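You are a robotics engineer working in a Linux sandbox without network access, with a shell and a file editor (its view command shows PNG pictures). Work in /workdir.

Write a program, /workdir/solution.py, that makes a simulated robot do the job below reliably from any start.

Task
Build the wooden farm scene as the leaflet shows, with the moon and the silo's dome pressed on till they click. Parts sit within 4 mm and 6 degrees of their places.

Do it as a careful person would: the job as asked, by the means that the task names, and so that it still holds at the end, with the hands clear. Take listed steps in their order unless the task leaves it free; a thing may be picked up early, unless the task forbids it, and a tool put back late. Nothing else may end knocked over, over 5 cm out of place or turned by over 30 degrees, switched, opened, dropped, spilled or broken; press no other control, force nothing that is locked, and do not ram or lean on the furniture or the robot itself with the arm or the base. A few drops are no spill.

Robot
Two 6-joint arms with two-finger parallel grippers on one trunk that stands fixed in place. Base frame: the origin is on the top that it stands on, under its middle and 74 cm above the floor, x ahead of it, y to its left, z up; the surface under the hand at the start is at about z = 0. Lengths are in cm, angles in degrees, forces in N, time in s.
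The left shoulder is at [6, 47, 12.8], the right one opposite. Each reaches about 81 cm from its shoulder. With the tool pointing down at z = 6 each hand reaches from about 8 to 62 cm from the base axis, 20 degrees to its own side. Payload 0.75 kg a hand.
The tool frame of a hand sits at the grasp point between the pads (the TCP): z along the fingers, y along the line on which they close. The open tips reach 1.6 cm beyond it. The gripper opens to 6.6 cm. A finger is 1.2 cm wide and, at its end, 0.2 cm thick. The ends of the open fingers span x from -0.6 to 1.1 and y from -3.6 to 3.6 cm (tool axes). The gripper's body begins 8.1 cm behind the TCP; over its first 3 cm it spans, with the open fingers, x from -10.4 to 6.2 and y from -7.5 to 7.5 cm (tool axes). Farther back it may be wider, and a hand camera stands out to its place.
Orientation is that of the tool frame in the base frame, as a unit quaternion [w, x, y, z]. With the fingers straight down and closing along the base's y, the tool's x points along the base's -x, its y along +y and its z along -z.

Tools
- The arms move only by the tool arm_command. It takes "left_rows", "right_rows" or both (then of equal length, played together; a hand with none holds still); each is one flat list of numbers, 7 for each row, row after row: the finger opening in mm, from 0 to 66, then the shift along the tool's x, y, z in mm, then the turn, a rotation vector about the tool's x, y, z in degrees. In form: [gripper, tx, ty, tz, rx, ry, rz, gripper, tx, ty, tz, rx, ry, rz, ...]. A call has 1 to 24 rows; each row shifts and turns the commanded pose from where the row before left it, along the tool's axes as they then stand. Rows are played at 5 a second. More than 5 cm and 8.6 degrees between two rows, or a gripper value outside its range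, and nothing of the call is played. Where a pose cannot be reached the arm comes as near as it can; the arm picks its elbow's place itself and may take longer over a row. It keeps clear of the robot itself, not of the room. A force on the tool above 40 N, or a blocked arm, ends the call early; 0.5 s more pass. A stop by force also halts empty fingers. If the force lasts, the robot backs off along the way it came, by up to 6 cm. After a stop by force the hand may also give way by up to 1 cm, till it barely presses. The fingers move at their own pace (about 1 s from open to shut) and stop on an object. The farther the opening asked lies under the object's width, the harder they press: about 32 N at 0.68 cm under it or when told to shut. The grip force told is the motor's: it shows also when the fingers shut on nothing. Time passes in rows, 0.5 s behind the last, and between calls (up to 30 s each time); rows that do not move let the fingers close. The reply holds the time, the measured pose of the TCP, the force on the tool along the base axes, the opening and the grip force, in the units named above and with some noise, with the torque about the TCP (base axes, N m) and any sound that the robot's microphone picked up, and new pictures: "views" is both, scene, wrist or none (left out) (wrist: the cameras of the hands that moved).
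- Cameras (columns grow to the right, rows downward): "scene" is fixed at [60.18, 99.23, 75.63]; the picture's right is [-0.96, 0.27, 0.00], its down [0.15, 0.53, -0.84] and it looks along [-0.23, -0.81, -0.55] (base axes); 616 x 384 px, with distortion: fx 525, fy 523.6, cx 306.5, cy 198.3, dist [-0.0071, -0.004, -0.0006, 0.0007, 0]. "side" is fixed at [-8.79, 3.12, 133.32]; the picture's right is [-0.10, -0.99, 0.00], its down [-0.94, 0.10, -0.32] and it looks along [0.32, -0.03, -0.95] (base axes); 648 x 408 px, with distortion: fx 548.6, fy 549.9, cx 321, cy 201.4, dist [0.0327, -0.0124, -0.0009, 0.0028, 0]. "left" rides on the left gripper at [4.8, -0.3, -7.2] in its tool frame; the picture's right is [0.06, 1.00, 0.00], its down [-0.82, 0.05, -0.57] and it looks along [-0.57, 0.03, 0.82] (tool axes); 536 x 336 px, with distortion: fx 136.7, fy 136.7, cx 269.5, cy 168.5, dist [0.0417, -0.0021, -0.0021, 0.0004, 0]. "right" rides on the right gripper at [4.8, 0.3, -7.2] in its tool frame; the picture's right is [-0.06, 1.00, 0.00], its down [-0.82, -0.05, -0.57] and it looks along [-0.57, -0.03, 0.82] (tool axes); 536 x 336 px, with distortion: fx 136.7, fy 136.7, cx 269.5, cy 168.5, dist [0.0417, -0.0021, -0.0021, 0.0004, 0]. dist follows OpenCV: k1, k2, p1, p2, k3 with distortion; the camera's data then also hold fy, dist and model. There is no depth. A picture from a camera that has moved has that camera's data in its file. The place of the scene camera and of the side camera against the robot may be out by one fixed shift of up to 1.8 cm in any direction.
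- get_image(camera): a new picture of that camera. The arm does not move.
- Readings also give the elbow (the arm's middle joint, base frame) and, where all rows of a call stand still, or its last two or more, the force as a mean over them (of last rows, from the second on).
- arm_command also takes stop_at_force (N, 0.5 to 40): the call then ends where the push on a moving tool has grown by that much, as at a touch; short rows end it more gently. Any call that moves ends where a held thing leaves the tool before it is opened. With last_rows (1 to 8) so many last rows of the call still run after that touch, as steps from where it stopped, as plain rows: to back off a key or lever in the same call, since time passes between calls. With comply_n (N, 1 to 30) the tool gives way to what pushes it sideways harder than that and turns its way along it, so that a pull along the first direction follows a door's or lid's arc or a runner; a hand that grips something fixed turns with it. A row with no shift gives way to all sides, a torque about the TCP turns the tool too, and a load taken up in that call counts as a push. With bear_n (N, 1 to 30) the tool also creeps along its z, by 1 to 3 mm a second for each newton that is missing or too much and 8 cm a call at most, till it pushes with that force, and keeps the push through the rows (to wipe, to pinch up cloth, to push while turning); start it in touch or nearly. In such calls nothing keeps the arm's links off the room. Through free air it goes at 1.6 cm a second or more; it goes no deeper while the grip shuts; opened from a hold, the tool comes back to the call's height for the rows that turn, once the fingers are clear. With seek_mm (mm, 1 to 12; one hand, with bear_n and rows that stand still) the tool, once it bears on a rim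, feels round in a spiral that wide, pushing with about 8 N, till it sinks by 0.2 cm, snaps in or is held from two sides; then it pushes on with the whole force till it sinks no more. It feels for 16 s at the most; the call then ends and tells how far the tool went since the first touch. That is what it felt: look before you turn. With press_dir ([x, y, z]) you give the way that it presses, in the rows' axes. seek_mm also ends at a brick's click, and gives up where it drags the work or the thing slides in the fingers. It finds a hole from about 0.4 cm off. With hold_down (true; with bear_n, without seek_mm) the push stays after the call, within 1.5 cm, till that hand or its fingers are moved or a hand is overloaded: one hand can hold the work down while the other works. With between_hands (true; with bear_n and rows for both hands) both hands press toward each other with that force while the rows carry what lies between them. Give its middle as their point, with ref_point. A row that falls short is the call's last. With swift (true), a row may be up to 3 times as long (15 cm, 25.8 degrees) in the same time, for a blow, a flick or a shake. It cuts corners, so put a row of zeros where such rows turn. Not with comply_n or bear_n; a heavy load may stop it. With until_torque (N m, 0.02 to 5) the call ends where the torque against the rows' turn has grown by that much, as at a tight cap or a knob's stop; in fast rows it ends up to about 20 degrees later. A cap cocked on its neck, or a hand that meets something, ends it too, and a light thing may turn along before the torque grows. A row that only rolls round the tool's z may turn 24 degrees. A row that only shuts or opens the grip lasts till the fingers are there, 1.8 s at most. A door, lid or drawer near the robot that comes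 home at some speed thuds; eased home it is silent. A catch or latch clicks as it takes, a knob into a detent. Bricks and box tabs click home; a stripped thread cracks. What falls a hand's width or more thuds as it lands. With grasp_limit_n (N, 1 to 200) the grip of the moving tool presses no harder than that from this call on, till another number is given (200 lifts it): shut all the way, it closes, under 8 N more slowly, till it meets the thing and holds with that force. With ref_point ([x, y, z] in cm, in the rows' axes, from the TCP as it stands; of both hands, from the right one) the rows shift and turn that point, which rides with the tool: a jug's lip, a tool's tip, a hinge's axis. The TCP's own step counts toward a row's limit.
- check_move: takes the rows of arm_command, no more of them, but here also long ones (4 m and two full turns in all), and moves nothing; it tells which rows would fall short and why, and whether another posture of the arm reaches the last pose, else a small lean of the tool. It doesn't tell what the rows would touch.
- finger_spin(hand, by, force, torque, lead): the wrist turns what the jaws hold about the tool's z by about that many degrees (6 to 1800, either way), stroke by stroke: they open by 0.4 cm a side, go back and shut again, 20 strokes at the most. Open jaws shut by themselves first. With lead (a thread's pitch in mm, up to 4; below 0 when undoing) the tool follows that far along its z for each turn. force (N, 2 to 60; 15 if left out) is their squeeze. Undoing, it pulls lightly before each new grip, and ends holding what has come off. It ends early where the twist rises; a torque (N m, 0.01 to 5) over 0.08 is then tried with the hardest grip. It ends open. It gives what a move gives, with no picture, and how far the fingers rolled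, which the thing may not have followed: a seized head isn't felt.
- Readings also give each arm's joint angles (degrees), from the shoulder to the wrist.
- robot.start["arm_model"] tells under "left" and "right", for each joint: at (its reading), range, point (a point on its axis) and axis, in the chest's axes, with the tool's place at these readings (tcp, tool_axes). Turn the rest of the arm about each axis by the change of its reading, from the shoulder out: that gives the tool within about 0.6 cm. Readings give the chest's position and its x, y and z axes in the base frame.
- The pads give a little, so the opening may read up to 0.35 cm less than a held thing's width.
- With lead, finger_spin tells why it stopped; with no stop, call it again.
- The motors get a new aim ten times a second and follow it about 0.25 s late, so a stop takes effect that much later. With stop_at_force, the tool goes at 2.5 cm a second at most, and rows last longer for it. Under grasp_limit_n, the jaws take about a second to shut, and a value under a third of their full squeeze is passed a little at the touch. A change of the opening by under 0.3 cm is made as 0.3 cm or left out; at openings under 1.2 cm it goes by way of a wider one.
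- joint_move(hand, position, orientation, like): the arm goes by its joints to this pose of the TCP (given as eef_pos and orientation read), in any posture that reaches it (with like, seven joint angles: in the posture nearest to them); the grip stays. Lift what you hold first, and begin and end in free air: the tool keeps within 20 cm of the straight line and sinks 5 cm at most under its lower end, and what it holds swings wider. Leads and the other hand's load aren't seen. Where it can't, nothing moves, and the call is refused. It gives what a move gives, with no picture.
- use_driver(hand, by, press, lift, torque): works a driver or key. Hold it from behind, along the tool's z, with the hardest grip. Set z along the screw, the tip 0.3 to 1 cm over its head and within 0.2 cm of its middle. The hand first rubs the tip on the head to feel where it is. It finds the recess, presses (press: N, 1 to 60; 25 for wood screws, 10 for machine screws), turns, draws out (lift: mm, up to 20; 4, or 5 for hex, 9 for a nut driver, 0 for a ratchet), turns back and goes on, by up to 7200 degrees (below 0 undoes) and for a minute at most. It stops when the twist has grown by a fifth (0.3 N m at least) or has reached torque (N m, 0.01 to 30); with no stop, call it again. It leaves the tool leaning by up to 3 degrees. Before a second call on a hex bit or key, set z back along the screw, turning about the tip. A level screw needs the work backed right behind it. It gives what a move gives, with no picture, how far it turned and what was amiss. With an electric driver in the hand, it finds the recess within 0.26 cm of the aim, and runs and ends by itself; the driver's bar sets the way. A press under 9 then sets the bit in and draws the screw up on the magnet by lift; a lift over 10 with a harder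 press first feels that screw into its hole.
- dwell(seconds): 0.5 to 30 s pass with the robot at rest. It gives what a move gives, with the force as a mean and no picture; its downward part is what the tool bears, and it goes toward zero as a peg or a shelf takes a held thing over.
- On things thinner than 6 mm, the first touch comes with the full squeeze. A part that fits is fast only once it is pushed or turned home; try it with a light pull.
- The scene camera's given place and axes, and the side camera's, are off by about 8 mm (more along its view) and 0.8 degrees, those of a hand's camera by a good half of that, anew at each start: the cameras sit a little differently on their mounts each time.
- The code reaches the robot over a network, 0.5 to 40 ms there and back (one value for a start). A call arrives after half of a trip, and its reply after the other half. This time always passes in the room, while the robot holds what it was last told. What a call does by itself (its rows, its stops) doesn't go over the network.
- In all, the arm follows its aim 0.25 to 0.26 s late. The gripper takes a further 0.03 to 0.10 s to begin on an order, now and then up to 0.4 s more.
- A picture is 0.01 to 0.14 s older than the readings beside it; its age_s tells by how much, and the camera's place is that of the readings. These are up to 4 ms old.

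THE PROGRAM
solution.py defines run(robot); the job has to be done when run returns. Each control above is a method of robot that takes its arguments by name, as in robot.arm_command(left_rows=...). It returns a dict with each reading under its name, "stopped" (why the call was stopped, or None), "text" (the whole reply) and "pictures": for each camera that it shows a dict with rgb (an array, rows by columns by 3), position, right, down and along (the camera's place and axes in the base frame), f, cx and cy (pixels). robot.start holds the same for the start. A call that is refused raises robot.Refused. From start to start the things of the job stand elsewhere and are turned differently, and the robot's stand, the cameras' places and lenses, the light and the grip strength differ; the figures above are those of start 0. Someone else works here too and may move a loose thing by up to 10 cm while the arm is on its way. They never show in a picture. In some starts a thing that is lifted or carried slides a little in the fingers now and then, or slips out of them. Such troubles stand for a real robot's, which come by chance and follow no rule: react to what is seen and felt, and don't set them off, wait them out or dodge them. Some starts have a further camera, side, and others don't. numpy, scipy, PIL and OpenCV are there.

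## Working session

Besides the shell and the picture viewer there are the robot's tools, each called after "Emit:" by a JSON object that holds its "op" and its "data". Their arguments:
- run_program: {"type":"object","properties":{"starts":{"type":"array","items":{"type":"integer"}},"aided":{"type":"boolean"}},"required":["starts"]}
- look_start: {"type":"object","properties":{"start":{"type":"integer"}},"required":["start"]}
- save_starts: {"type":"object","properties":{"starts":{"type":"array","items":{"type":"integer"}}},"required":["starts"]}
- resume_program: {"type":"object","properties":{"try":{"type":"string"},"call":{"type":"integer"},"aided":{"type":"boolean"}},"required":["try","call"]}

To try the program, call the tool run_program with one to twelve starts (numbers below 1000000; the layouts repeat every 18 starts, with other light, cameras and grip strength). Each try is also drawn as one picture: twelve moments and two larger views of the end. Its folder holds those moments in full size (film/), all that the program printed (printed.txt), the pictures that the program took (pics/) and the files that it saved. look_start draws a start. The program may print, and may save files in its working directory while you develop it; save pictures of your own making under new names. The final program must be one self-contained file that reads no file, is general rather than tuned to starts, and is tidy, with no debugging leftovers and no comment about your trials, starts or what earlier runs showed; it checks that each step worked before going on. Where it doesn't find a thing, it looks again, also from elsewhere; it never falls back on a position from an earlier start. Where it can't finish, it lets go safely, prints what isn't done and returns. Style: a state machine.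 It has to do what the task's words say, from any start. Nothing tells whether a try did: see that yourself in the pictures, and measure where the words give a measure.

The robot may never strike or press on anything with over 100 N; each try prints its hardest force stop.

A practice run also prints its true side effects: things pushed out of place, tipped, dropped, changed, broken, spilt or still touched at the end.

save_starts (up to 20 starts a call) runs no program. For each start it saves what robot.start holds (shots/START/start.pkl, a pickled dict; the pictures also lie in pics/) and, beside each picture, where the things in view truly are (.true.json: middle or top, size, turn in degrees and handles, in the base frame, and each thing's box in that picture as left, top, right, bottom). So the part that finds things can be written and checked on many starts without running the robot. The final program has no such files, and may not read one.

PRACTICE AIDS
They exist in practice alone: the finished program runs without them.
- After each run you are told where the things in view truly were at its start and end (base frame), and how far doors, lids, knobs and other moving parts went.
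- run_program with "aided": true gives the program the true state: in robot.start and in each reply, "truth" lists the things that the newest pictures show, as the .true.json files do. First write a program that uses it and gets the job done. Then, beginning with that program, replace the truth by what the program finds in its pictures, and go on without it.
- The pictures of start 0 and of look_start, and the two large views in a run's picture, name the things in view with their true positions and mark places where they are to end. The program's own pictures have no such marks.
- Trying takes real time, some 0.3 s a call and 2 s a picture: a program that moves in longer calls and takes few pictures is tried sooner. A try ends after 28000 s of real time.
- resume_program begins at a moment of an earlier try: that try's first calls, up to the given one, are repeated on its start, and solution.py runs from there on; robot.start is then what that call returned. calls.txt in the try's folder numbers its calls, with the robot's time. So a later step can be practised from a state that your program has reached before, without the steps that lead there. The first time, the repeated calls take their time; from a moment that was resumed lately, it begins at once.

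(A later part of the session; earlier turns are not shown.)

View /tmp/side0.png

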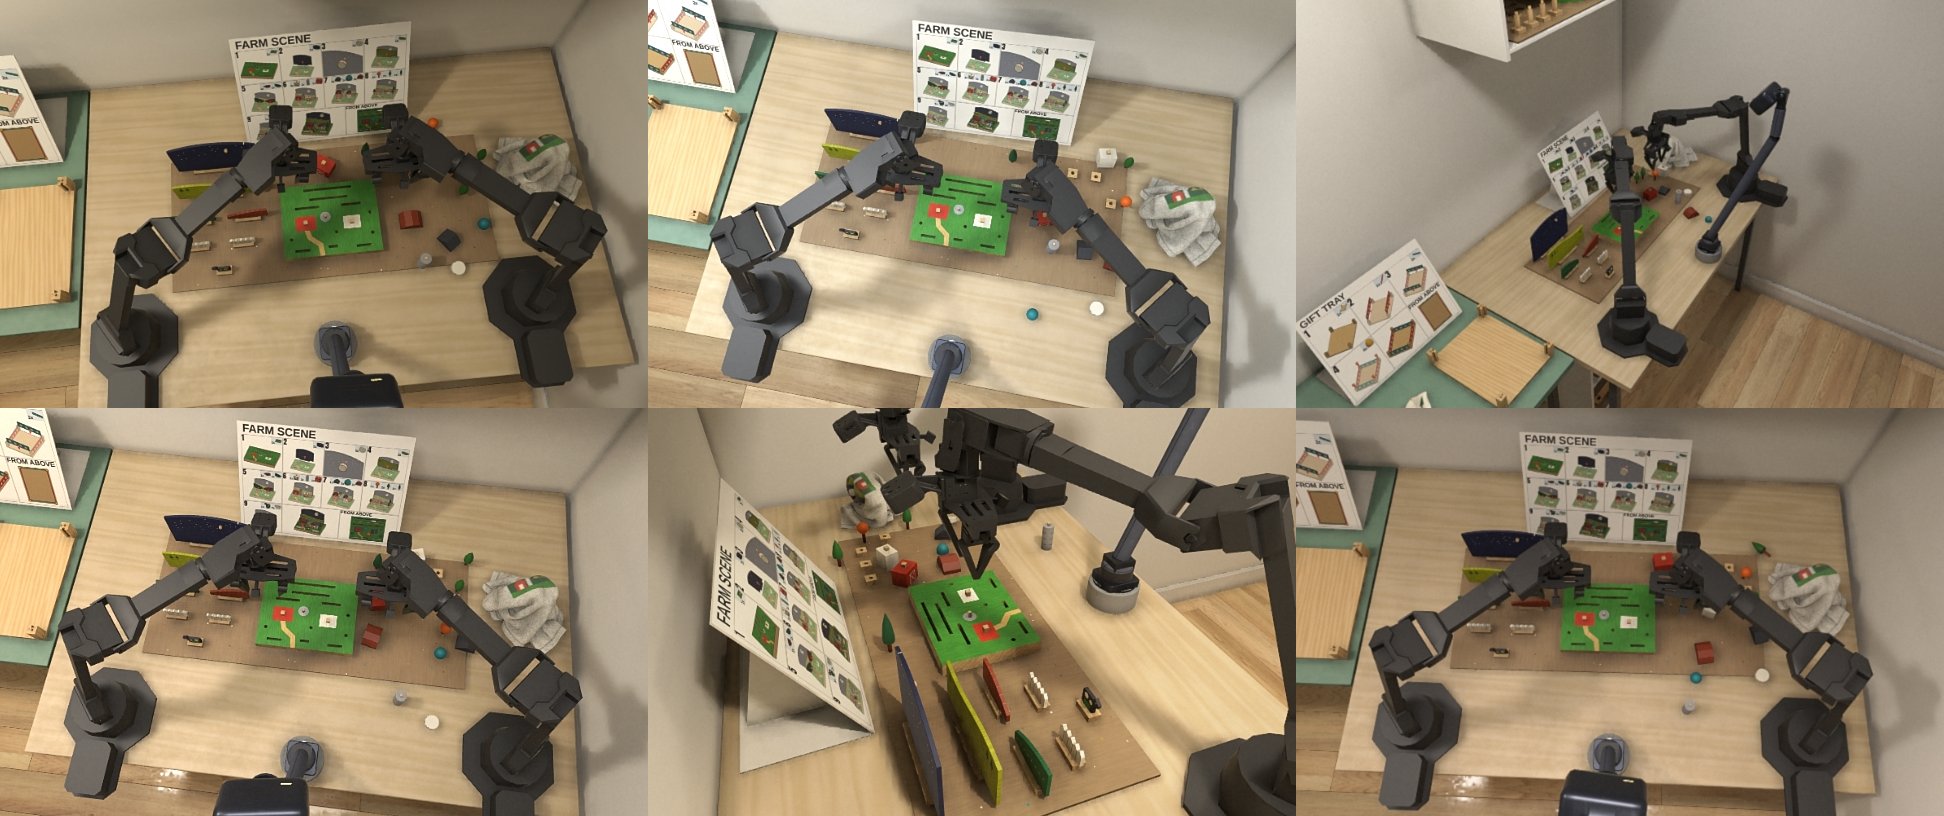

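View /tmp/side1.png

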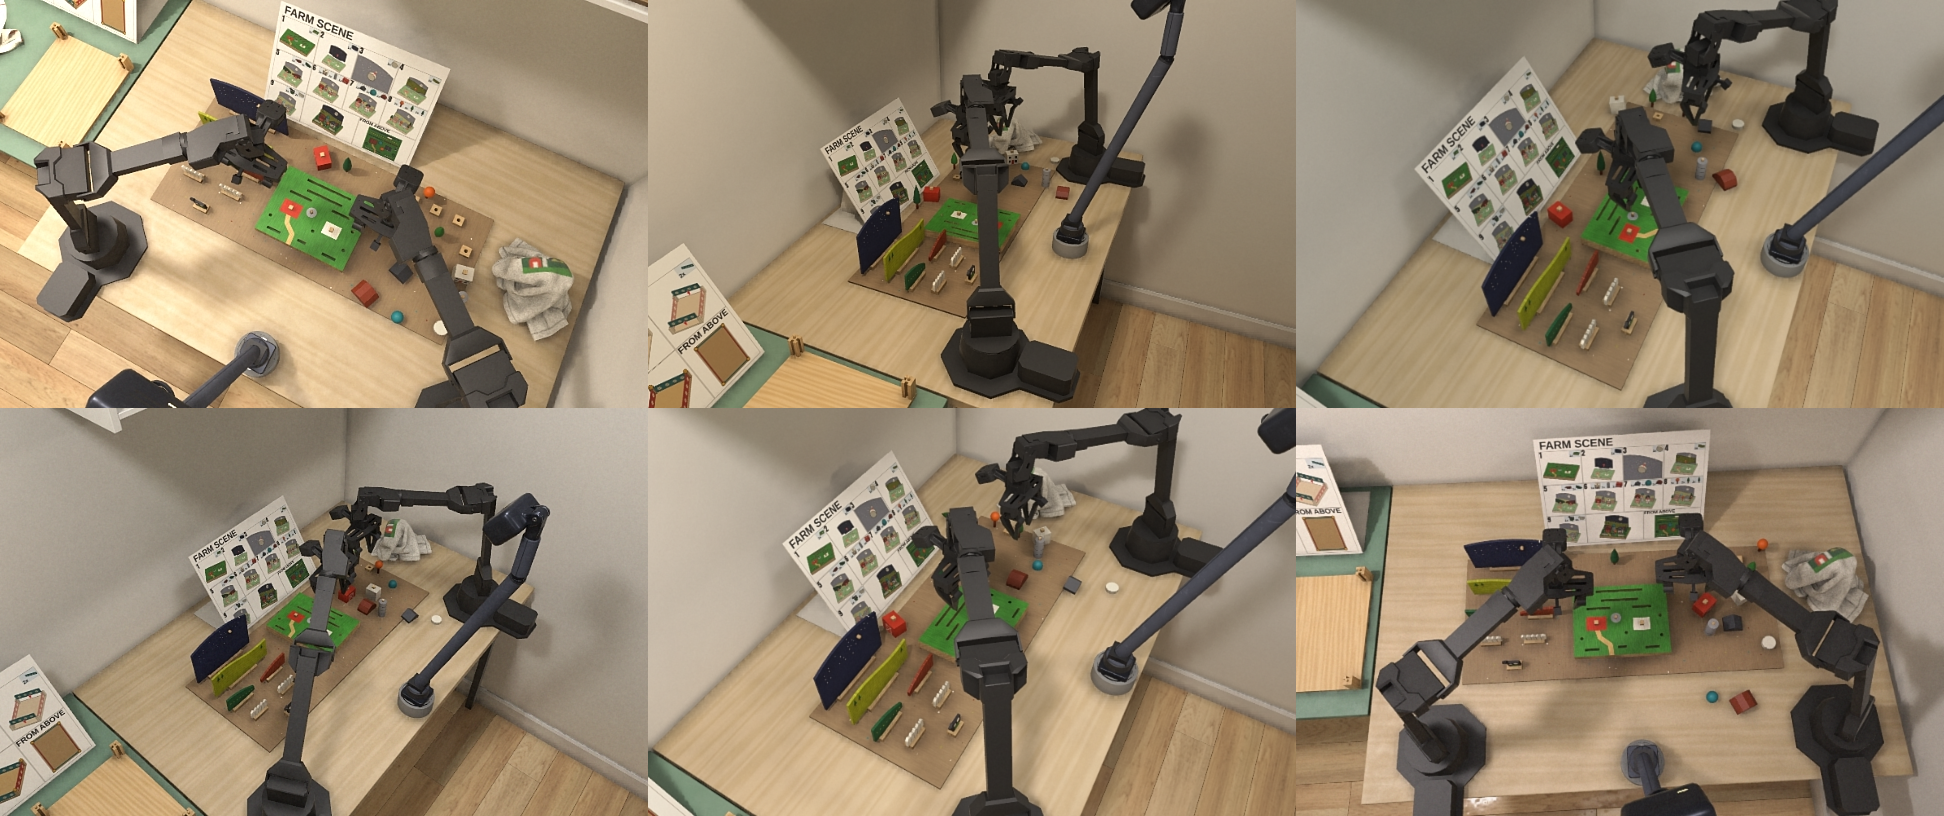

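View /tmp/side2.png

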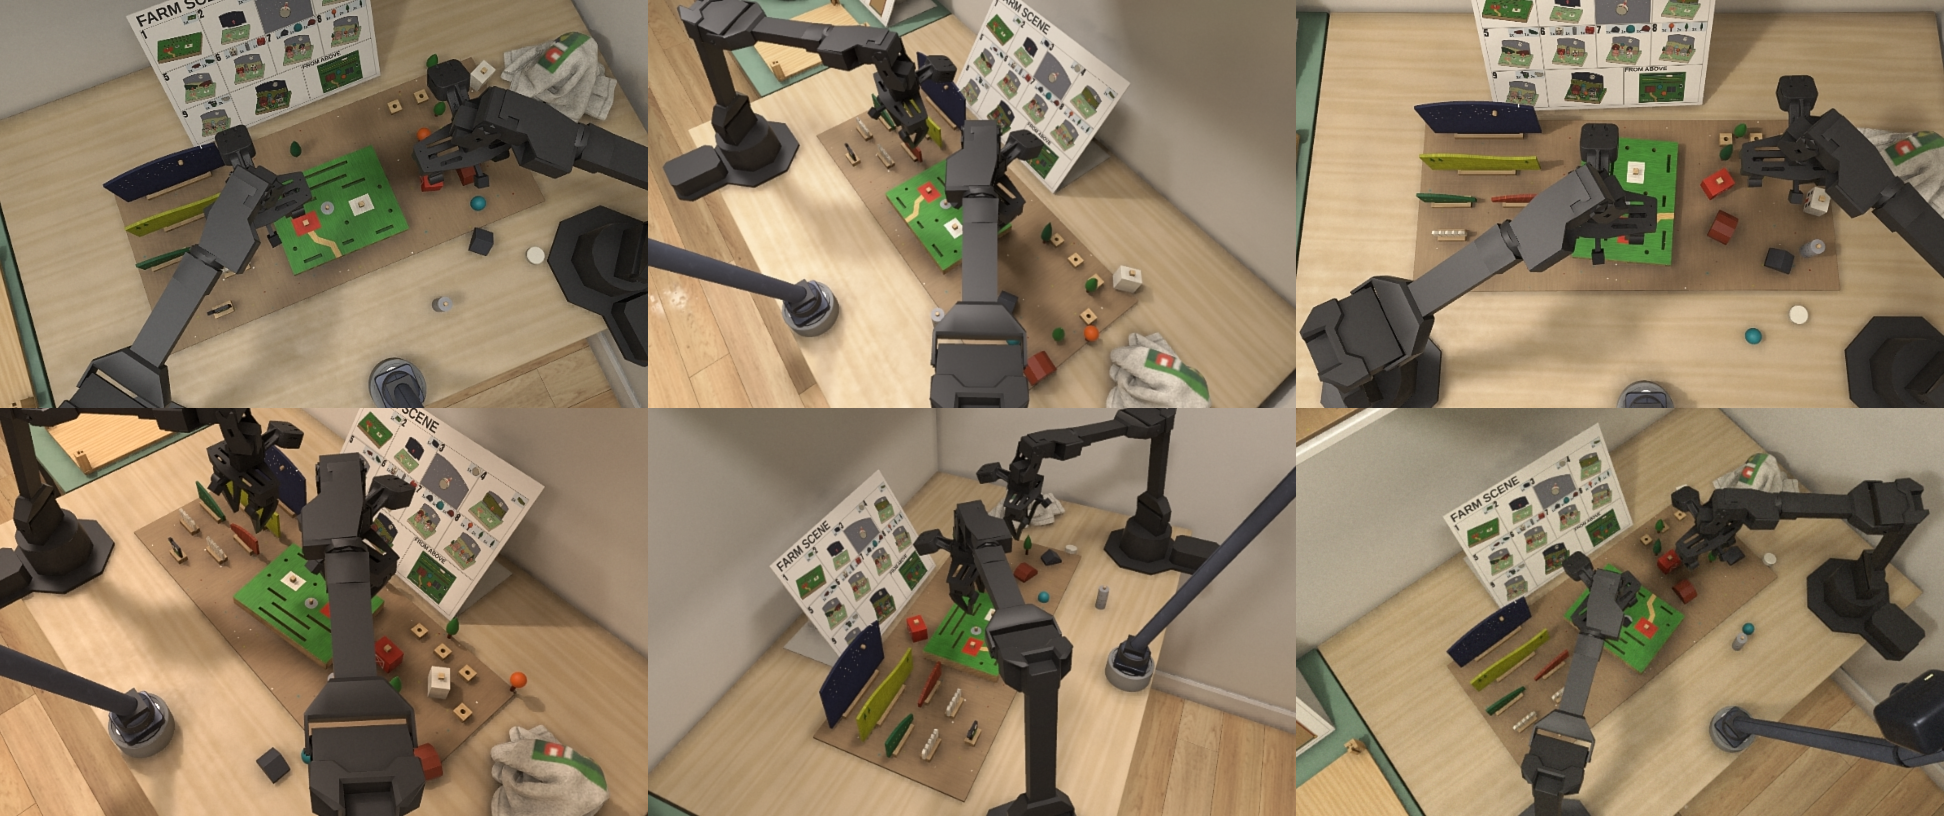

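```bash
cd /workdir; python3 -c "
import json,glob,pickle
for s in range(18):
    seen={}
    for f in sorted(glob.glob(f'shots/{s}/pics/*.true.json')):
        for t in json.load(open(f))['things']:
            seen[(t['name'],tuple(t['centre']))]=t
    print('==',s, '; '.join('%s %s y%d%s'%(t['name'].replace('wooden ','').replace('farm ',''),str(t['centre']).replace(' ',''),t['yaw'],' TILT%d'%t['tilt'] if t['tilt'] else '') for k,t in sorted(seen.items()) if not any(w in t['name'] for w in ['hill','fence','cow','sky'])))
"
```

```text
== 0 autumn tree [52.7,-31.8,1.1] y115 TILT76; barn roof [28.0,-22.0,2.1] y-90; plinth [30.0,-2.0,2.5] y-90; house roof [22.0,-30.6,2.1] y-144; short fir [33.8,-35.8,4.0] y10; short fir [42.6,-41.9,4.0] y111; tall fir [46.6,-12.7,5.0] y48; barn [44.3,-1.8,2.8] y-126; house [41.1,-24.8,3.0] y-169
== 1 autumn tree [44.2,-36.6,3.3] y-132; barn roof [28.9,-36.5,2.1] y80; plinth [35.0,3.0,2.5] y-90; house roof [31.1,-28.4,2.1] y6; short fir [42.4,-23.1,4.0] y-75; short fir [54.8,-36.4,4.0] y-83; tall fir [51.4,-7.1,5.0] y159; barn [37.4,-17.2,2.8] y-78; house [55.9,-30.9,2.9] y100 TILT16
== 2 autumn tree [40.7,-30.9,3.3] y-13; barn roof [16.2,-18.3,1.5] y-118; plinth [35.0,3.0,2.5] y-90; house roof [33.0,-25.5,2.1] y-90; short fir [45.9,-28.9,4.0] y116; short fir [46.4,-24.4,4.0] y150; tall fir [48.5,-13.2,5.0] y-15; barn [36.3,-18.7,2.8] y75; house [40.0,-36.7,3.0] y1
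== 3 autumn tree [34.7,-31.0,3.3] y-156; barn roof [31.6,-13.5,2.1] y-15; plinth [35.0,3.0,2.5] y-90; house roof [32.3,-36.8,2.1] y81; short fir [46.6,-34.1,4.0] y43; short fir [54.3,-36.2,4.0] y101; tall fir [50.5,-13.1,5.0] y31; barn [41.1,-13.7,2.8] y12; house [53.6,-22.7,3.0] y105
== 4 autumn tree [43.9,-39.1,3.3] y171; barn roof [28.0,-22.0,2.1] y-90; plinth [30.0,-2.0,2.5] y-90; house roof [24.8,-35.5,2.1] y-18; short fir [32.2,-43.0,3.4] y9; short fir [51.0,-31.5,3.4] y-61; tall fir [46.3,0.8,5.0] y27; barn [38.4,-20.2,2.8] y-132; house [40.6,-27.4,3.0] y-70
== 5 autumn tree [48.1,-34.1,3.3] y-17; barn roof [26.7,-23.2,2.1] y-170; plinth [34.7,1.5,2.5] y-89; house roof [32.3,-37.4,2.1] y-163; short fir [41.4,-36.0,4.0] y4; short fir [56.8,-39.2,1.2] y144 TILT103; tall fir [42.7,-17.2,5.0] y-56; barn [51.2,-12.3,2.8] y100; house [38.7,-24.9,3.0] y-18
== 6 autumn tree [52.9,-19.6,3.3] y112; barn roof [23.7,-16.1,2.1] y-112; plinth [35.0,3.0,2.5] y-90; house roof [32.4,-21.6,2.1] y71; short fir [41.0,-23.4,4.0] y7; short fir [44.8,-25.8,4.0] y-174; tall fir [50.3,1.6,5.0] y171; barn [50.0,8.5,2.8] y-140; house [38.1,-34.8,3.0] y-79
== 7 autumn tree [46.0,-38.8,3.3] y-19; barn roof [9.6,-27.7,1.5] y99; plinth [29.0,2.7,2.5] y1; house roof [24.9,-28.0,2.1] y2; short fir [40.7,-32.8,4.0] y-81; short fir [49.5,-28.4,4.0] y49; tall fir [49.4,-0.1,5.0] y60; barn [47.8,-7.2,2.8] y16; house [32.5,-41.4,3.0] y-146
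== 8 autumn tree [37.9,-37.7,2.7] y13; barn roof [19.3,-17.7,1.8] y144 TILT7; plinth [35.2,3.5,2.5] y-90; house roof [30.6,-35.1,2.1] y-76; short fir [44.9,-19.1,4.0] y76; short fir [47.8,-37.9,3.4] y116; tall fir [49.6,-6.6,5.0] y150; barn [52.3,11.0,2.8] y-18; house [56.3,-31.9,2.8] y21 TILT10
== 9 autumn tree [40.5,-39.0,3.3] y57; barn roof [33.0,-22.0,2.1] y-90; plinth [40.9,-3.5,2.5] y-175; house roof [19.7,-27.9,1.8] y82 TILT11; short fir [51.3,-40.9,4.0] y-124; short fir [53.5,-30.8,4.0] y140; tall fir [47.9,-19.8,5.0] y77; barn [41.5,-22.0,2.8] y-90; house [34.8,-27.9,3.0] y4
== 10 autumn tree [48.8,-34.1,3.3] y120; barn roof [33.0,-17.0,2.1] y-90; plinth [35.0,3.0,2.5] y-90; house roof [19.2,-22.8,1.7] y90 TILT10; short fir [40.5,-33.4,4.0] y156; short fir [62.7,-31.4,1.2] y67 TILT103; tall fir [50.0,-5.0,5.0] y71; barn [52.5,13.0,2.8] y161; house [34.0,-34.7,3.0] y53
== 11 autumn tree [53.4,-35.3,3.3] y-54; barn roof [13.0,-25.7,1.5] y-66; plinth [35.0,3.0,2.5] y-90; house roof [33.0,-25.5,2.1] y-90; short fir [44.7,-22.8,4.0] y-164; short fir [47.1,-31.6,4.0] y-123; tall fir [51.7,3.7,5.0] y-118; barn [38.1,-18.6,2.8] y-47; house [40.4,-28.0,3.0] y29
== 12 autumn tree [41.8,-24.1,3.3] y-9; barn roof [32.6,-30.2,2.1] y-3; plinth [35.0,-2.0,2.5] y-90; house roof [18.3,-26.4,1.8] y140 TILT6; short fir [45.8,-29.5,4.0] y87; short fir [55.9,-32.6,3.4] y-163; tall fir [48.6,0.7,5.0] y174; barn [33.8,-22.4,2.8] y162; house [49.6,-40.8,3.0] y114
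== 13 autumn tree [40.9,-36.5,3.3] y167; barn roof [29.6,-35.1,2.1] y174; plinth [35.0,3.0,2.5] y-90; house roof [32.4,-21.9,2.1] y-150; short fir [36.0,-33.0,4.0] y-86; short fir [48.0,-29.5,4.0] y-5; tall fir [48.3,-15.6,5.0] y35; barn [49.4,9.4,2.8] y143; house [55.6,-32.6,2.9] y133 TILT13
== 14 autumn tree [52.2,-36.7,3.3] y-136; barn roof [32.9,-15.6,2.1] y-27; plinth [38.2,2.9,2.5] y-5; house roof [26.4,-25.9,2.1] y-110; short fir [50.4,-31.8,4.0] y-134; short fir [51.4,-19.4,4.0] y-153; tall fir [46.7,-16.3,5.0] y118; barn [41.1,-14.7,2.8] y-60; house [37.5,-33.5,3.0] y162
== 15 autumn tree [54.5,-36.2,3.3] y-114; barn roof [32.5,-35.3,2.1] y68; plinth [38.2,1.9,2.5] y100; house roof [13.2,-19.4,1.5] y-90; short fir [37.5,-23.1,4.0] y-179; short fir [54.3,-21.4,4.0] y60; tall fir [53.8,-4.1,5.0] y135; barn [41.5,-17.0,2.8] y-90; house [44.5,-27.2,3.0] y42
== 16 autumn tree [47.7,-31.8,3.3] y-90; barn roof [32.6,-22.7,2.1] y-112; plinth [35.0,3.0,2.5] y-90; house roof [28.2,-31.4,2.1] y-137; short fir [35.3,-31.2,4.0] y34; short fir [55.8,-28.3,3.4] y-98; tall fir [45.5,-17.8,5.0] y72; barn [49.0,8.7,2.8] y136; house [46.3,-24.2,3.0] y151
== 17 autumn tree [42.7,-31.4,3.3] y4; barn roof [33.0,-15.0,2.1] y176; plinth [37.0,1.8,2.5] y14; house roof [32.5,-32.0,2.1] y83; short fir [35.2,-26.3,4.0] y37; short fir [50.5,-21.4,4.0] y8; tall fir [45.8,-16.5,5.0] y175; barn [41.5,-17.0,2.8] y-90; house [54.0,-33.1,3.0] y-18
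```

```bash
mkdir -p /workdir/dev; cd /workdir/dev; cat > util.py <<'EOF'
import numpy as np, cv2, pickle, json, glob
def load_start(s): return pickle.load(open(f'/workdir/shots/{s}/start.pkl','rb'))
def K(p): return np.array([[p['f'],0,p['cx']],[0,p.get('fy',p['f']),p['cy']],[0,0,1.]])
def Rc(p): return np.array([p['right'],p['down'],p['along']]).T
def ray(p,uv):
    x=cv2.undistortPoints(np.array(uv,float).reshape(-1,1,2),K(p),np.array(p['dist'],float)).reshape(-1,2)
    d=np.c_[x,np.ones(len(x))]@Rc(p).T
    return d/np.linalg.norm(d,axis=1)[:,None]
def onz(p,uv,z):
    d=ray(p,uv); o=np.array(p['position']); return o+d*((z-o[2])/d[:,2])[:,None]
def tri(obs):
    A=np.zeros((3,3));b=np.zeros(3)
    for p,uv in obs:
        d=ray(p,uv)[0];M=np.eye(3)-np.outer(d,d);A+=M;b+=M@np.array(p['position'])
    return np.linalg.solve(A,b)
def truth(s):
    seen={}
    for f in sorted(glob.glob(f'/workdir/shots/{s}/pics/*.true.json')):
        for t in json.load(open(f))['things']:
            seen[(t['name'],tuple(t['centre']))]=t
    return list(seen.values())
def save(name,rgb): cv2.imwrite(name,np.ascontiguousarray(rgb[...,::-1]))
def up(im,k): return cv2.resize(im,None,fx=k,fy=k,interpolation=cv2.INTER_CUBIC)
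def grid(ims,n):
    h=max(i.shape[0] for i in ims); w=max(i.shape[1] for i in ims)
    ims=[np.pad(i,((0,h-i.shape[0]),(0,w-i.shape[1]),(0,0))) for i in ims]
    while len(ims)%n: ims.append(np.zeros_like(ims[0]))
    return np.vstack([np.hstack(ims[i:i+n]) for i in range(0,len(ims),n)])
EOF
python3 -c "
from util import *
d=load_start(0)['pictures']
save('/tmp/a.png',grid([up(d['scene']['rgb'][:384,100:450],2.5),up(d['side']['rgb'][:300,150:520],3)],2))
"
```

```text
(no output)
```

View /tmp/a.png

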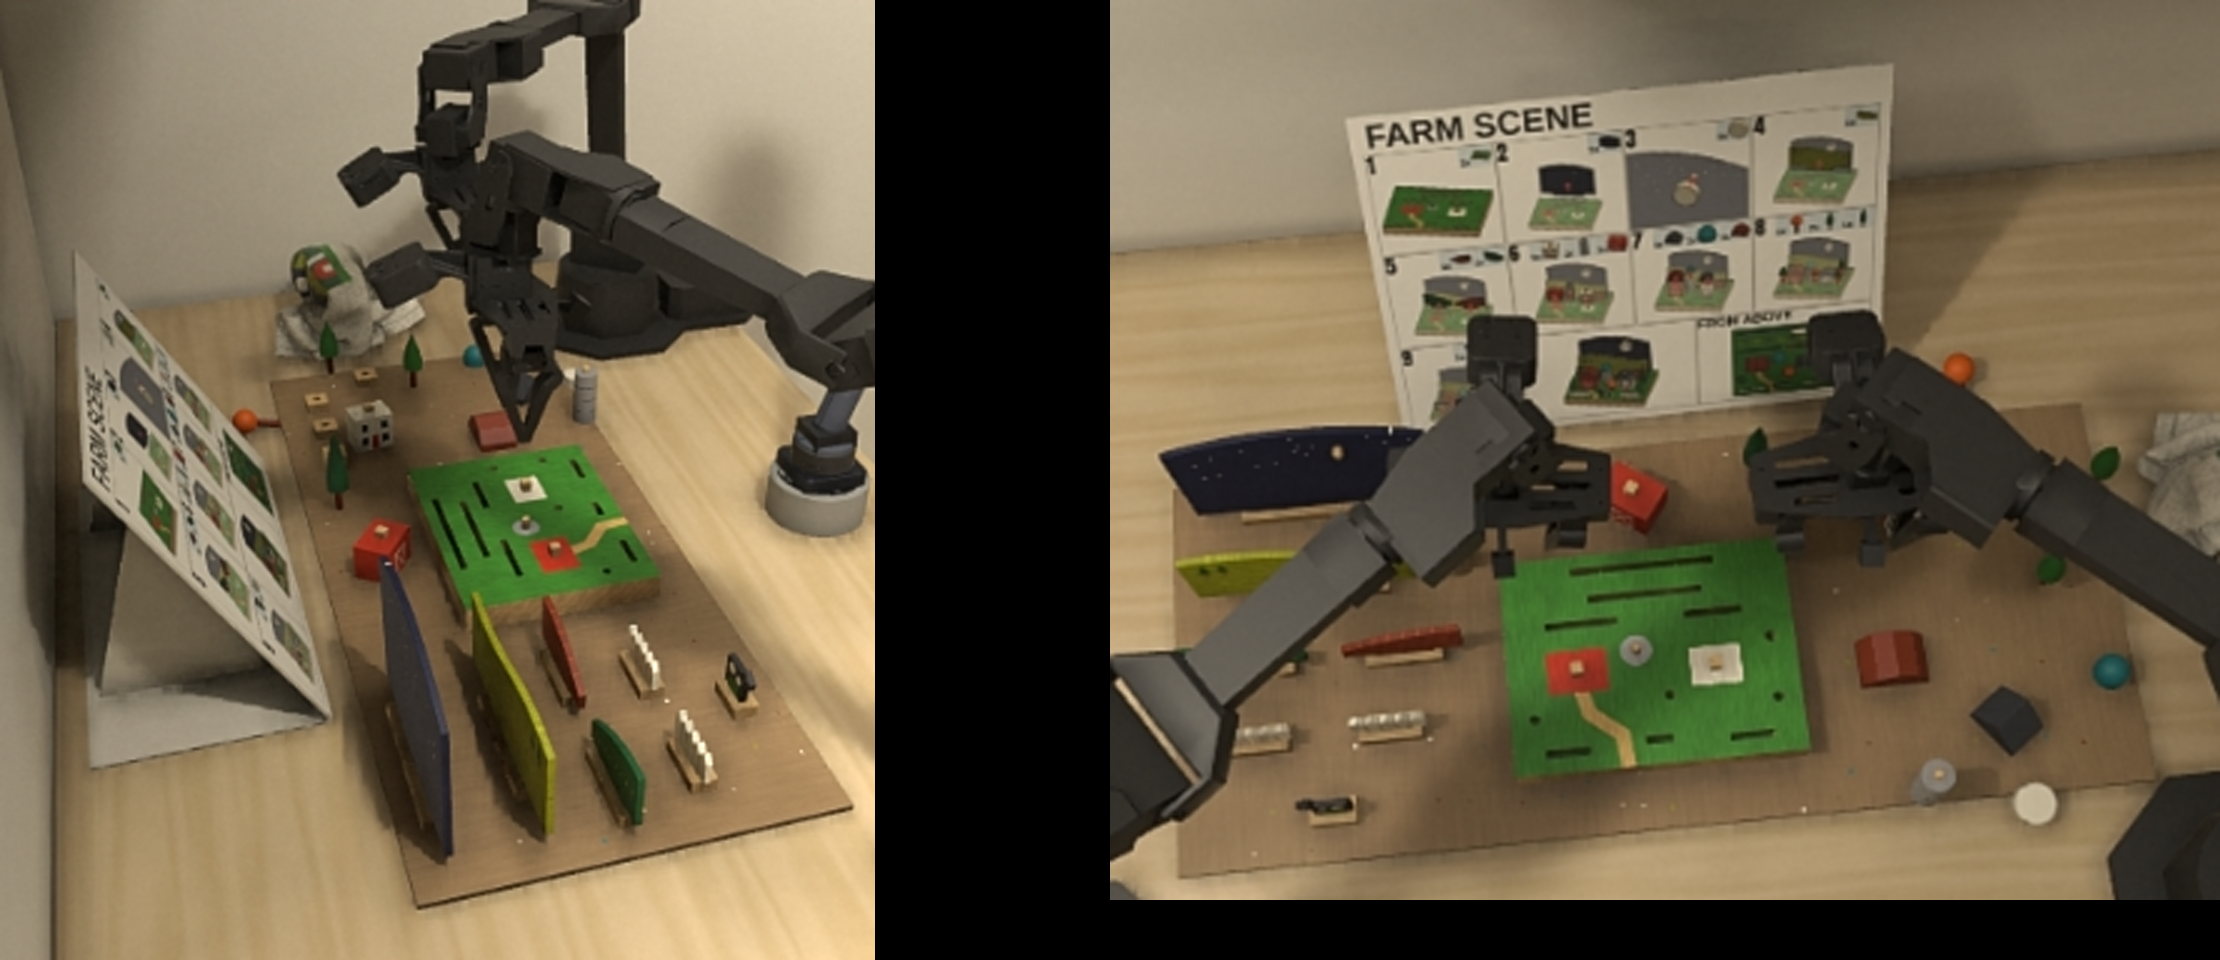

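```bash
cd /workdir/dev; python3 -c "
from util import *
d=load_start(0)['pictures']
print(tri([(d['scene'],(134,194)),(d['side'],(229,39.3))]))
print(tri([(d['scene'],(131,101)),(d['side'],(410.7,21.7))]))
print(onz(d['scene'],(231,286),0))
print('silo',tri([(d['scene'],(585/2.5+100,372/2.5)),(d['side'],((1938-1110)/3+150,775/3))]))
print('dome',onz(d['side'],((2111-1110)/3+150,671/3),2))
print('moon',onz(d['side'],((2035-1110)/3+150,803/3),1))
print('mat',onz(d['side'],[((1180-1110)/3+150,877/3),((2155-1110)/3+150,778/3),((2082-1110)/3+150,403/3)],.6))
print('pole',onz(d['scene'],(817/2.5+100,495/2.5),2))
"
cat > explib.py <<'EOF'
import numpy as np, pickle, time
from scipy.spatial.transform import Rotation as Rot
def quatR(q): return Rot.from_quat([q[1],q[2],q[3],q[0]]).as_matrix()
def rv(v): return Rot.from_rotvec(np.radians(v)).as_matrix()
DOWN=np.diag([-1.,1,-1])
def ori(yaw=0,pitch=0,roll=0):
    return rv([0,0,yaw])@rv([0,-pitch,0])@DOWN@rv([0,0,roll])
class X:
    def __init__(s,robot):
        s.r=robot; s.last=robot.start; s.log=[]
        s.cmd={h:(np.array(robot.start[h+'_eef_pos'],float),quatR(robot.start[h+'_orientation'])) for h in('left','right')}
        s.g={h:min(66,10*robot.start[h+'_gripper_width']) for h in ('left','right')}
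    def meas(s,h): return np.array(s.last[h+'_eef_pos']),quatR(s.last[h+'_orientation'])
    def rows(s,h,p,R,step=3,turn=8):
        p0,R0=s.cmd[h]; p=np.array(p,float)
        w=Rot.from_matrix(R0.T@R).as_rotvec()
        n=int(max(1,np.ceil(np.linalg.norm(p-p0)/step),np.ceil(np.degrees(np.linalg.norm(w))/turn)))
        out=[]
        for i in range(n):
            Ri=R0@Rot.from_rotvec(w*i/n).as_matrix()
            out.append([s.g[h],*(Ri.T@(p-p0)/n*10),*np.degrees(w/n)])
        return out
    def go(s,h,p,R=None,step=3,tag='',hold=0,**kw):
        if R is None: R=s.cmd[h][1]
        rows=s.rows(h,p,R,step)+[[s.g[h],0,0,0,0,0,0]]*hold
        for i in range(0,len(rows),24):
            s.last=s.r.arm_command(**{h+'_rows':[float(v) for r in rows[i:i+24] for v in r]},**kw)
            if s.last['stopped']: break
        s.cmd[h]=(np.array(p,float),R)
        s.report(h,tag)
    def report(s,h,tag=''):
        pm,Rm=s.meas(h); p,R=s.cmd[h]
        print(tag,h,'t',s.last['time_s'],'cmd',p.round(2),'err',(pm-p).round(2),'rot',np.degrees(Rot.from_matrix(Rm@R.T).as_rotvec()).round(1),'F',s.last[h+'_ft_force'],'w',s.last[h+'_gripper_width'],'q',s.last[h+'_joint angles'],s.last['stopped'] or '')
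    def grip(s,h,g,**kw):
        s.g[h]=g; s.last=s.r.arm_command(**{h+'_rows':[g,0,0,0,0,0,0]*2},**kw); s.report(h,'grip')
    def pic(s,cam,tag=''):
        r=s.r.get_image(camera=cam); d=dict(s.last); d.update(r); d['tag']=tag; d['cam']=cam; s.log.append(d); return r
    def save(s): pickle.dump(s.log,open('log.pkl','wb'))
EOF
cat > e1.py <<'EOF'
def run(robot):
    x=X(robot)
    print(robot.start.get('truth'))
    try:
        x.go('left',[25,25,28],ori())
        print(x.last['text']); print(x.last.keys())
        for i in range(3): x.go('left',[25,25,28],ori(),tag='still')
        x.go('right',[35,-12,25],ori())
        for i in range(3): x.go('right',[35,-12,25],ori(),tag='still')
        r=x.pic('right'); print(r['text'], r.keys()); print({k:v for k,v in r['pictures']['right'].items() if k!='rgb'}); print(r.get('truth'))
        for i in range(6): x.go('right',[35+.1*i,-12,25],ori(),tag='small')
        for i in range(6): x.go('right',[35.5-.1*i,-12,25],ori(),tag='small')
        x.go('right',[35,-12,25],ori(yaw=-90))
        x.go('right',[35,-12,25],ori(yaw=0))
        x.go('right',[35,-12,25],ori(yaw=90))
        x.go('right',[35,-12,25],ori(yaw=179.9))
        x.pic('right'); x.pic('scene')
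        for (px,pz) in [(52,22),(47,15)]:
            for y in ([-14,-4,6,16] if px>50 else [16,6,-4,-14]):
                x.go('right',[px,y,pz+ (6 if y>10 and px<50 else 0)],ori(pitch=75,roll=180))
                x.pic('right','leaflet')
    finally: x.save()
EOF
cat explib.py e1.py > ../solution.py
```

```text
[68.27477337 16.23460844 25.79264161]
[ 68.41886729 -25.71654493  26.33749354]
[[53.13935568 15.92729353  0.        ]]
silo [ 17.14145921 -24.4072143    6.84753151]
dome [[ 25.17222255 -40.98954473   2.        ]]
moon [[ 15.10154653 -33.01444221   1.        ]]
mat [[ 16.36932401  36.37292988   0.6       ]
 [ 16.2169979  -43.19821894   0.6       ]
 [ 50.00612676 -43.76473533   0.6       ]]
pole [[-0.20518643 -1.04974314  2.        ]]
```

```bash
cd /workdir/dev; cat > e1.py <<'EOF'
def run(robot):
    x=X(robot)
    print(robot.start.get('truth'))
    try:
        x.go('left',[25,25,28],ori())
        print(x.last['text']); print(x.last.keys())
        for i in range(3): x.go('left',[25,25,28],ori(),tag='still')
        x.go('right',[35,-12,25],ori())
        for i in range(3): x.go('right',[35,-12,25],ori(),tag='still')
        r=x.pic('right'); print(r['text'], r.keys()); print({k:v for k,v in r['pictures']['right'].items() if k!='rgb'}); print(r.get('truth'))
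        for i in range(6): x.go('right',[35+.1*i,-12,25],ori(),tag='small')
        for i in range(6): x.go('right',[35.5-.1*i,-12,25],ori(),tag='small')
        for p in [(60,-20,22),(60,-9,22),(56,-9,13),(56,-20,13)]:
            x.go('right',p,ori(pitch=45)); x.pic('right','leaflet')
        x.go('right',[35,-30,25],ori())
        for p in [(60,11,24),(60,0,22),(56,0,13),(57,8,16)]:
            x.go('left',p,ori(pitch=45)); x.pic('left','leaflet')
        x.go('left',[50,8,28],ori(pitch=45))
        x.go('left',[25,25,28],ori())
    finally: x.save()
EOF
cat explib.py e1.py > ../solution.py
```

```text
(no output)
```

Emit:
{"op": "run_program", "data": {"starts": [0], "aided": true}}

```text
start 0: the program ran to its end; ended at 36 s after 40 calls; force stops 0; side effects: none; picture: runs/002_start0/film.png
truly, at the start (base frame, cm): farm plinth middle [30.0, -2.0, 2.5], turned -90.0 degrees; night sky panel middle [46.6, 25.0, 8.4], turned -90.0 degrees; wide hill middle [39.5, 25.0, 5.3], turned -90.0 degrees; dark green hill middle [33.0, 31.5, 3.7], turned -90.0 degrees; ploughed hill middle [33.0, 18.5, 3.4], turned -90.0 degrees; picket fence middle [26.5, 31.0, 2.6], turned -90.0 degrees; picket fence middle [26.5, 20.0, 2.6], turned -90.0 degrees; wooden cow middle [20.0, 25.4, 3.0], turned -90.0 degrees; tall fir middle [46.6, -12.7, 5.0], turned 48.0 degrees; short fir middle [42.6, -41.9, 4.0], turned 111.0 degrees; short fir middle [33.8, -35.8, 4.0], turned 10.0 degrees; autumn tree middle [52.7, -31.8, 1.1], turned 115.0 degrees; wooden barn middle [44.3, -1.8, 2.8], turned -126.0 degrees; barn roof middle [28.0, -22.0, 2.1], turned -90.0 degrees; wooden house middle [41.1, -24.8, 3.0], turned -169.0 degrees; house roof middle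 [22.0, -30.6, 2.1], turned -144.0 degrees
truly, at the end (base frame, cm): farm plinth middle [30.0, -2.0, 2.5], turned -90.0 degrees; night sky panel middle [46.6, 25.0, 8.4], turned -90.0 degrees; wide hill middle [39.5, 25.0, 5.3], turned -90.0 degrees; dark green hill middle [33.0, 31.5, 3.7], turned -90.0 degrees; ploughed hill middle [33.0, 18.5, 3.4], turned -90.0 degrees; picket fence middle [26.5, 31.0, 2.6], turned -90.0 degrees; picket fence middle [26.5, 20.0, 2.6], turned -90.0 degrees; wooden cow middle [20.0, 25.4, 3.0], turned -90.0 degrees; tall fir middle [46.6, -12.7, 5.0], turned 48.0 degrees; short fir middle [42.6, -41.9, 4.0], turned 111.0 degrees; short fir middle [33.8, -35.8, 4.0], turned 10.0 degrees; autumn tree middle [52.7, -31.8, 1.1], turned 115.0 degrees; wooden barn middle [44.3, -1.8, 2.8], turned -126.0 degrees; barn roof middle [28.0, -22.0, 2.1], turned -90.0 degrees; wooden house middle [41.1, -24.8, 3.0], turned -169.0 degrees; house roof middle [22.0, -30.6, 2.1], turned -144.0 degrees
[-0.1 -0.1  0.2] F [-9.5, -11.2, -8.2] w 6.6 q [50.0, 21.1, 0.0, 56.5, -0.1, 102.4, 49.7] 
small right t 13.2 cmd [ 35.4 -12.   25. ] err [-0.03 -0.03  0.09] rot [-0.1 -0.1  0.2] F [-4.1, -4.1, -3.2] w 6.6 q [50.0, 21.1, 0.0, 56.5, -0.1, 102.4, 49.7] 
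small right t 13.9 cmd [ 35.3 -12.   25. ] err [ 0.07 -0.03  0.09] rot [-0.1 -0.1  0.2] F [-1.4, -1.9, -0.3] w 6.6 q [50.0, 21.1, 0.0, 56.5, -0.1, 102.4, 49.7] 
small right t 14.7 cmd [ 35.2 -12.   25. ] err [ 0.2  -0.04  0.07] rot [-0.1 -0.1  0.2] F [1.3, 1.5, 1.2] w 6.6 q [50.0, 21.1, 0.0, 56.5, -0.1, 102.4, 49.8] 
small right t 15.4 cmd [ 35.1 -12.   25. ] err [ 0.2  -0.05 -0.03] rot [-0.3  0.1  0.2] F [6.7, 7.6, 6.1] w 6.6 q [50.1, 21.1, 0.0, 56.8, -0.1, 102.4, 49.8] 
small right t 16.1 cmd [ 35. -12.  25.] err [ 0.26  0.01 -0.04] rot [-0.3  0.1  0.2] F [6.5, 7.5, 5.7] w 6.6 q [50.2, 21.1, 0.0, 56.8, -0.1, 102.3, 49.9] 
 right t 18.4 cmd [ 60. -20.  22.] err [-0.16 -0.09  0.21] rot [ 0.4  0.5 -0.1] F [-2.2, -1.3, 2.7] w 6.6 q [34.0, 24.9, 0.0, 67.0, -29.2, 52.6, 44.7] 
 right t 20.0 cmd [60. -9. 22.] err [-0.08  0.21 -0.01] rot [0.  0.3 0.3] F [-15.7, -14.6, -6.9] w 6.6 q [43.7, 47.4, 0.0, 28.2, -30.6, 71.5, 44.6] 
 right t 21.4 cmd [56. -9. 13.] err [ 0.04  0.05 -1.54] rot [-0.8  1.5 -0.1] F [13.1, 15.5, -1.3] w 6.6 q [46.6, 38.9, 0.0, 63.5, -39.9, 52.5, 64.1] 
 right t 22.7 cmd [ 56. -20.  13.] err [ 0.14 -0.05 -1.14] rot [-0.3  1.3 -0.5] F [11.3, 9.0, -1.4] w 6.6 q [36.7, 24.0, 0.0, 88.6, -42.5, 38.4, 64.3] 
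 right t 25.1 cmd [ 35. -30.  25.] err [ 0.11  0.08 -0.79] rot [-0.3  0.9  0.2] F [1.0, 0.0, -5.3] w 6.6 q [30.3, -3.5, 0.0, 91.4, 0.2, 93.1, 30.1] 
 left t 28.2 cmd [60. 11. 24.] err [-0.27 -0.21 -0.03] rot [-0.4  0.8  0.1] F [-13.2, 11.4, -5.6] w 6.6 q [42.2, 42.7, 0.0, 32.8, -29.3, 71.2, 43.5] 
 left t 29.0 cmd [60.  0. 22.] err [0.03 9.15 1.26] rot [0.3 1.  0.1] F [-4.7, 4.5, 0.3] w 6.6 q [43.4, 53.2, 0.0, 13.9, -29.2, 79.5, 39.9] 
 left t 30.4 cmd [56.  0. 13.] err [0.01 8.99 0.19] rot [0.7 1.6 0.4] F [13.5, -14.2, -1.4] w 6.6 q [46.5, 38.0, 0.0, 61.7, -38.5, 54.6, 62.2] 
 left t 31.6 cmd [57.  8. 16.] err [0.18 9.03 0.56] rot [0.2 1.2 0.4] F [12.0, -9.7, -0.3] w 6.6 q [38.9, 26.4, 0.0, 75.3, -36.5, 48.1, 56.8] 
 left t 33.1 cmd [50.  8. 28.] err [0.1  9.03 0.3 ] rot [0.6 1.3 0.4] F [1.7, -0.6, -5.4] w 6.6 q [44.9, 13.6, 0.0, 72.2, -33.2, 64.7, 51.4] 
 left t 35.8 cmd [25. 25. 28.] err [0.12 8.99 1.69] rot [-0.5 -0.3  0. ] F [5.0, -4.0, 4.5] w 6.6 q [34.1, -23.0, 0.0, 99.7, 0.2, 102.9, 34.0]
```

```bash
cd /workdir/runs/002_start0; ls . pics film; head -c 7000 printed.txt | cut -c1-600; head -5 calls.txt | cut -c1-300; cd /workdir/dev; python3 -c "
from util import *
L=pickle.load(open('/workdir/runs/002_start0/log.pkl','rb'))
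ims=[l['pictures'][l['cam']]['rgb'][::-1,::-1] for l in L if l['tag']=='leaflet']
save('/tmp/a.png',grid([up(i[100:,60:-60],2.2) for i in ims],2))
"
```

```text
.:
calls.txt
film
film.png
log.pkl
pics
printed.txt
solution.py

film:
00_0s.png
01_5s.png
02_5s.png
03_10s.png
04_15s.png
05_15s.png
06_21s.png
07_21s.png
08_28s.png
09_36s.png
10_36s.png
11_36s.png

pics:
000_left.json
000_left.png
000_right.json
000_right.png
000_scene.json
000_scene.png
000_side.json
000_side.png
010_right.json
010_right.png
026_right.json
026_right.png
028_right.json
028_right.png
031_right.json
031_right.png
033_right.json
033_right.png
037_left.json
037_left.png
039_left.json
039_left.png
041_left.json
041_left.png
043_left.json
043_left.png
[{'name': 'farm plinth', 'centre': [30.0, -2.0, 2.5], 'size': [24.0, 18.4, 3.7], 'yaw': -90.0, 'tilt': 0, 'foot_top_z': [0.6, 4.3]}, {'name': 'night sky panel', 'centre': [46.6, 25.0, 8.4], 'size': [21.0, 15.5, 1.3], 'yaw': -90.0, 'tilt': 90, 'foot_top_z': [0.6, 16.1]}, {'name': 'wide hill', 'centre': [39.5, 25.0, 5.3], 'size': [21.0, 0.6, 9.4], 'yaw': -90.0, 'tilt': 0, 'foot_top_z': [0.6, 10.0]}, {'name': 'dark green hill', 'centre': [33.0, 31.5, 3.7], 'size': [10.0, 0.6, 6.1], 'yaw': -90.0, 'tilt': 0, 'foot_top_z': [0.6, 6.7]}, {'name': 'ploughed hill', 'centre': [33.0, 18.5, 3.4], 'size': [
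 left t 2.0 cmd [25. 25. 28.] err [ 0.01 -0.17 -0.2 ] rot [-0.2 -0.1  0.2] F [4.4, -6.1, 4.2] w 6.6 q [49.4, -12.2, 0.0, 93.8, 0.0, 98.3, 49.5] 
time_s: 2.0
left_eef_pos: [25.01, 24.83, 27.8]
left_orientation: [0.001, -0.002, 1.0, -0.002]
left_ft_force: [4.4, -6.1, 4.2]
left_ft_torque: [-0.12, -0.14, 0.02]
left_gripper_width: 6.6
left_grip_force: 0.1
left_joint angles: [49.4, -12.2, 0.0, 93.8, 0.0, 98.3, 49.5]
left_elbow: [5.7, 47.43, 43.41]
right_eef_pos: [31.53, -15.85, 22.42]
right_orientation: [-0.004, -0.002, 1.0, -0.007]
right_ft_force: [2.8, 2.3, 1.4]
right_ft_torque: [0.02, 0.07, 0.04]
right_gripper_width: 6.6
right_grip_force: 0.2
right_joint angles: [50.7, 9.1, 0.0, 79.2, 0.0, 92.7, 50.4]
right_elbow: [12.71, -38.79, 41.52]
left joints allow a turn about the tool's z of: [220.0, -120.0]
chest position: [0.0, 0.01, 12.82]
chest axes: [[1.0, 0.0, 0.0], [0.0, 1.0, 0.0], [0.0, 0.0, 1.0]]
dict_keys(['stopped', 'text', 'time_s', 'left_eef_pos', 'left_orientation', 'left_ft_force', 'left_ft_torque', 'left_gripper_width', 'left_grip_force', 'left_joint angles', 'left_elbow', 'right_eef_pos', 'right_orientation', 'right_ft_force', 'right_ft_torque', 'right_gripper_width', 'right_grip_force', 'right_joint angles', 'right_elbow', "left joints allow a turn about the tool's z of", 'chest position', 'chest axes', 'truth', 'pictures'])
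still left t 2.8 cmd [25. 25. 28.] err [-0.02 -0.12 -0.2 ] rot [0.  0.  0.2] F [3.9, -6.1, 1.5] w 6.6 q [49.4, -12.2, 0.0, 93.8, 0.0, 98.4, 49.5] 
still left t 3.5 cmd [25. 25. 28.] err [-0.02 -0.12 -0.2 ] rot [0.  0.  0.2] F [4.0, -5.4, 1.7] w 6.6 q [49.4, -12.2, 0.0, 93.8, 0.0, 98.4, 49.5] 
still left t 4.2 cmd [25. 25. 28.] err [-0.02 -0.12 -0.2 ] rot [0.  0.  0.2] F [3.4, -4.9, 1.8] w 6.6 q [49.4, -12.2, 0.0, 93.8, 0.0, 98.4, 49.5] 
 right t 5.2 cmd [ 35. -12.  25.] err [-0.16 -0.16 -0.09] rot [-0.1  0.   0.2] F [-9.0, -9.8, -6.4] w 6.6 q [50.4, 20.1, 0.0, 58.5, -0.1, 101.6, 50.1] 
still right t 5.9 cmd [ 35. -12.  25.] err [-0.1  -0.1  -0.02] rot [-0.1 -0.1  0.2] F [-8.2, -10.5, -7.9] w 6.6 q [50.4, 20.2, 0.0, 58.2, -0.1, 101.7, 50.1] 
still right t 6.6 cmd [ 35. -12.  25.] err [-0.1  -0.1  -0.02] rot [-0.1 -0.1  0.2] F [-9.5, -10.5, -8.5] w 6.6 q [50.4, 20.2, 0.0, 58.2, -0.1, 101.7, 50.1] 
still right t 7.4 cmd [ 35. -12.  25.] err [-0.1  -0.1  -0.02] rot [-0.1 -0.1  0.2] F [-9.6, -11.3, -7.2] w 6.6 q [50.4, 20.2, 0.0, 58.2, -0.1, 101.7, 50.1] 
taken dict_keys(['stopped', 'text', 'taken', 'truth', 'pictures'])
{'position': array([ 30.18, -11.77,  32.14]), 'right': array([ 5.640e-02,  9.984e-01, -6.000e-04]), 'down': array([ 0.8158, -0.0457,  0.5766]), 'along': array([ 0.5756, -0.033 , -0.817 ]), 'f': 136.7, 'cx': 269.5, 'cy': 168.5, 'fy': 136.7, 'dist': array([ 0.0417, -0.0021, -0.0021,  0.0004,  0.    ]), 'model': 'radial', 'age_s': 0.097}
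[{'name': 'farm plinth', 'centre': [30.0, -2.0, 2.5], 'size': [24.0, 18.4, 3.7], 'yaw': -90.0, 'tilt': 0, 'foot_top_z': [0.6, 4.3]}, {'name': 'night sky panel', 'centre': [46.6, 25.0, 8.4], 'size': [21.0, 15.5, 1.3], 'yaw': -90.0, 'tilt': 90, 'foot_top_z': [0.6, 16.1]}, {'name': 'wide hill', 'centre': [39.5, 25.0, 5.3], 'size': [21.0, 0.6, 9.4], 'yaw': -90.0, 'tilt': 0, 'foot_top_z': [0.6, 10.0]}, {'name': 'dark green hill', 'centre': [33.0, 31.5, 3.7], 'size': [10.0, 0.6, 6.1], 'yaw': -90.0, 'tilt': 0, 'foot_top_z': [0.6, 6.7]}, {'name': 'ploughed hill', 'centre': [33.0, 18.5, 3.4], 'size': [
1 2.0 s arm_command
2 2.8 s arm_command
3 3.5 s arm_command
4 4.2 s arm_command
5 5.2 s arm_command
```

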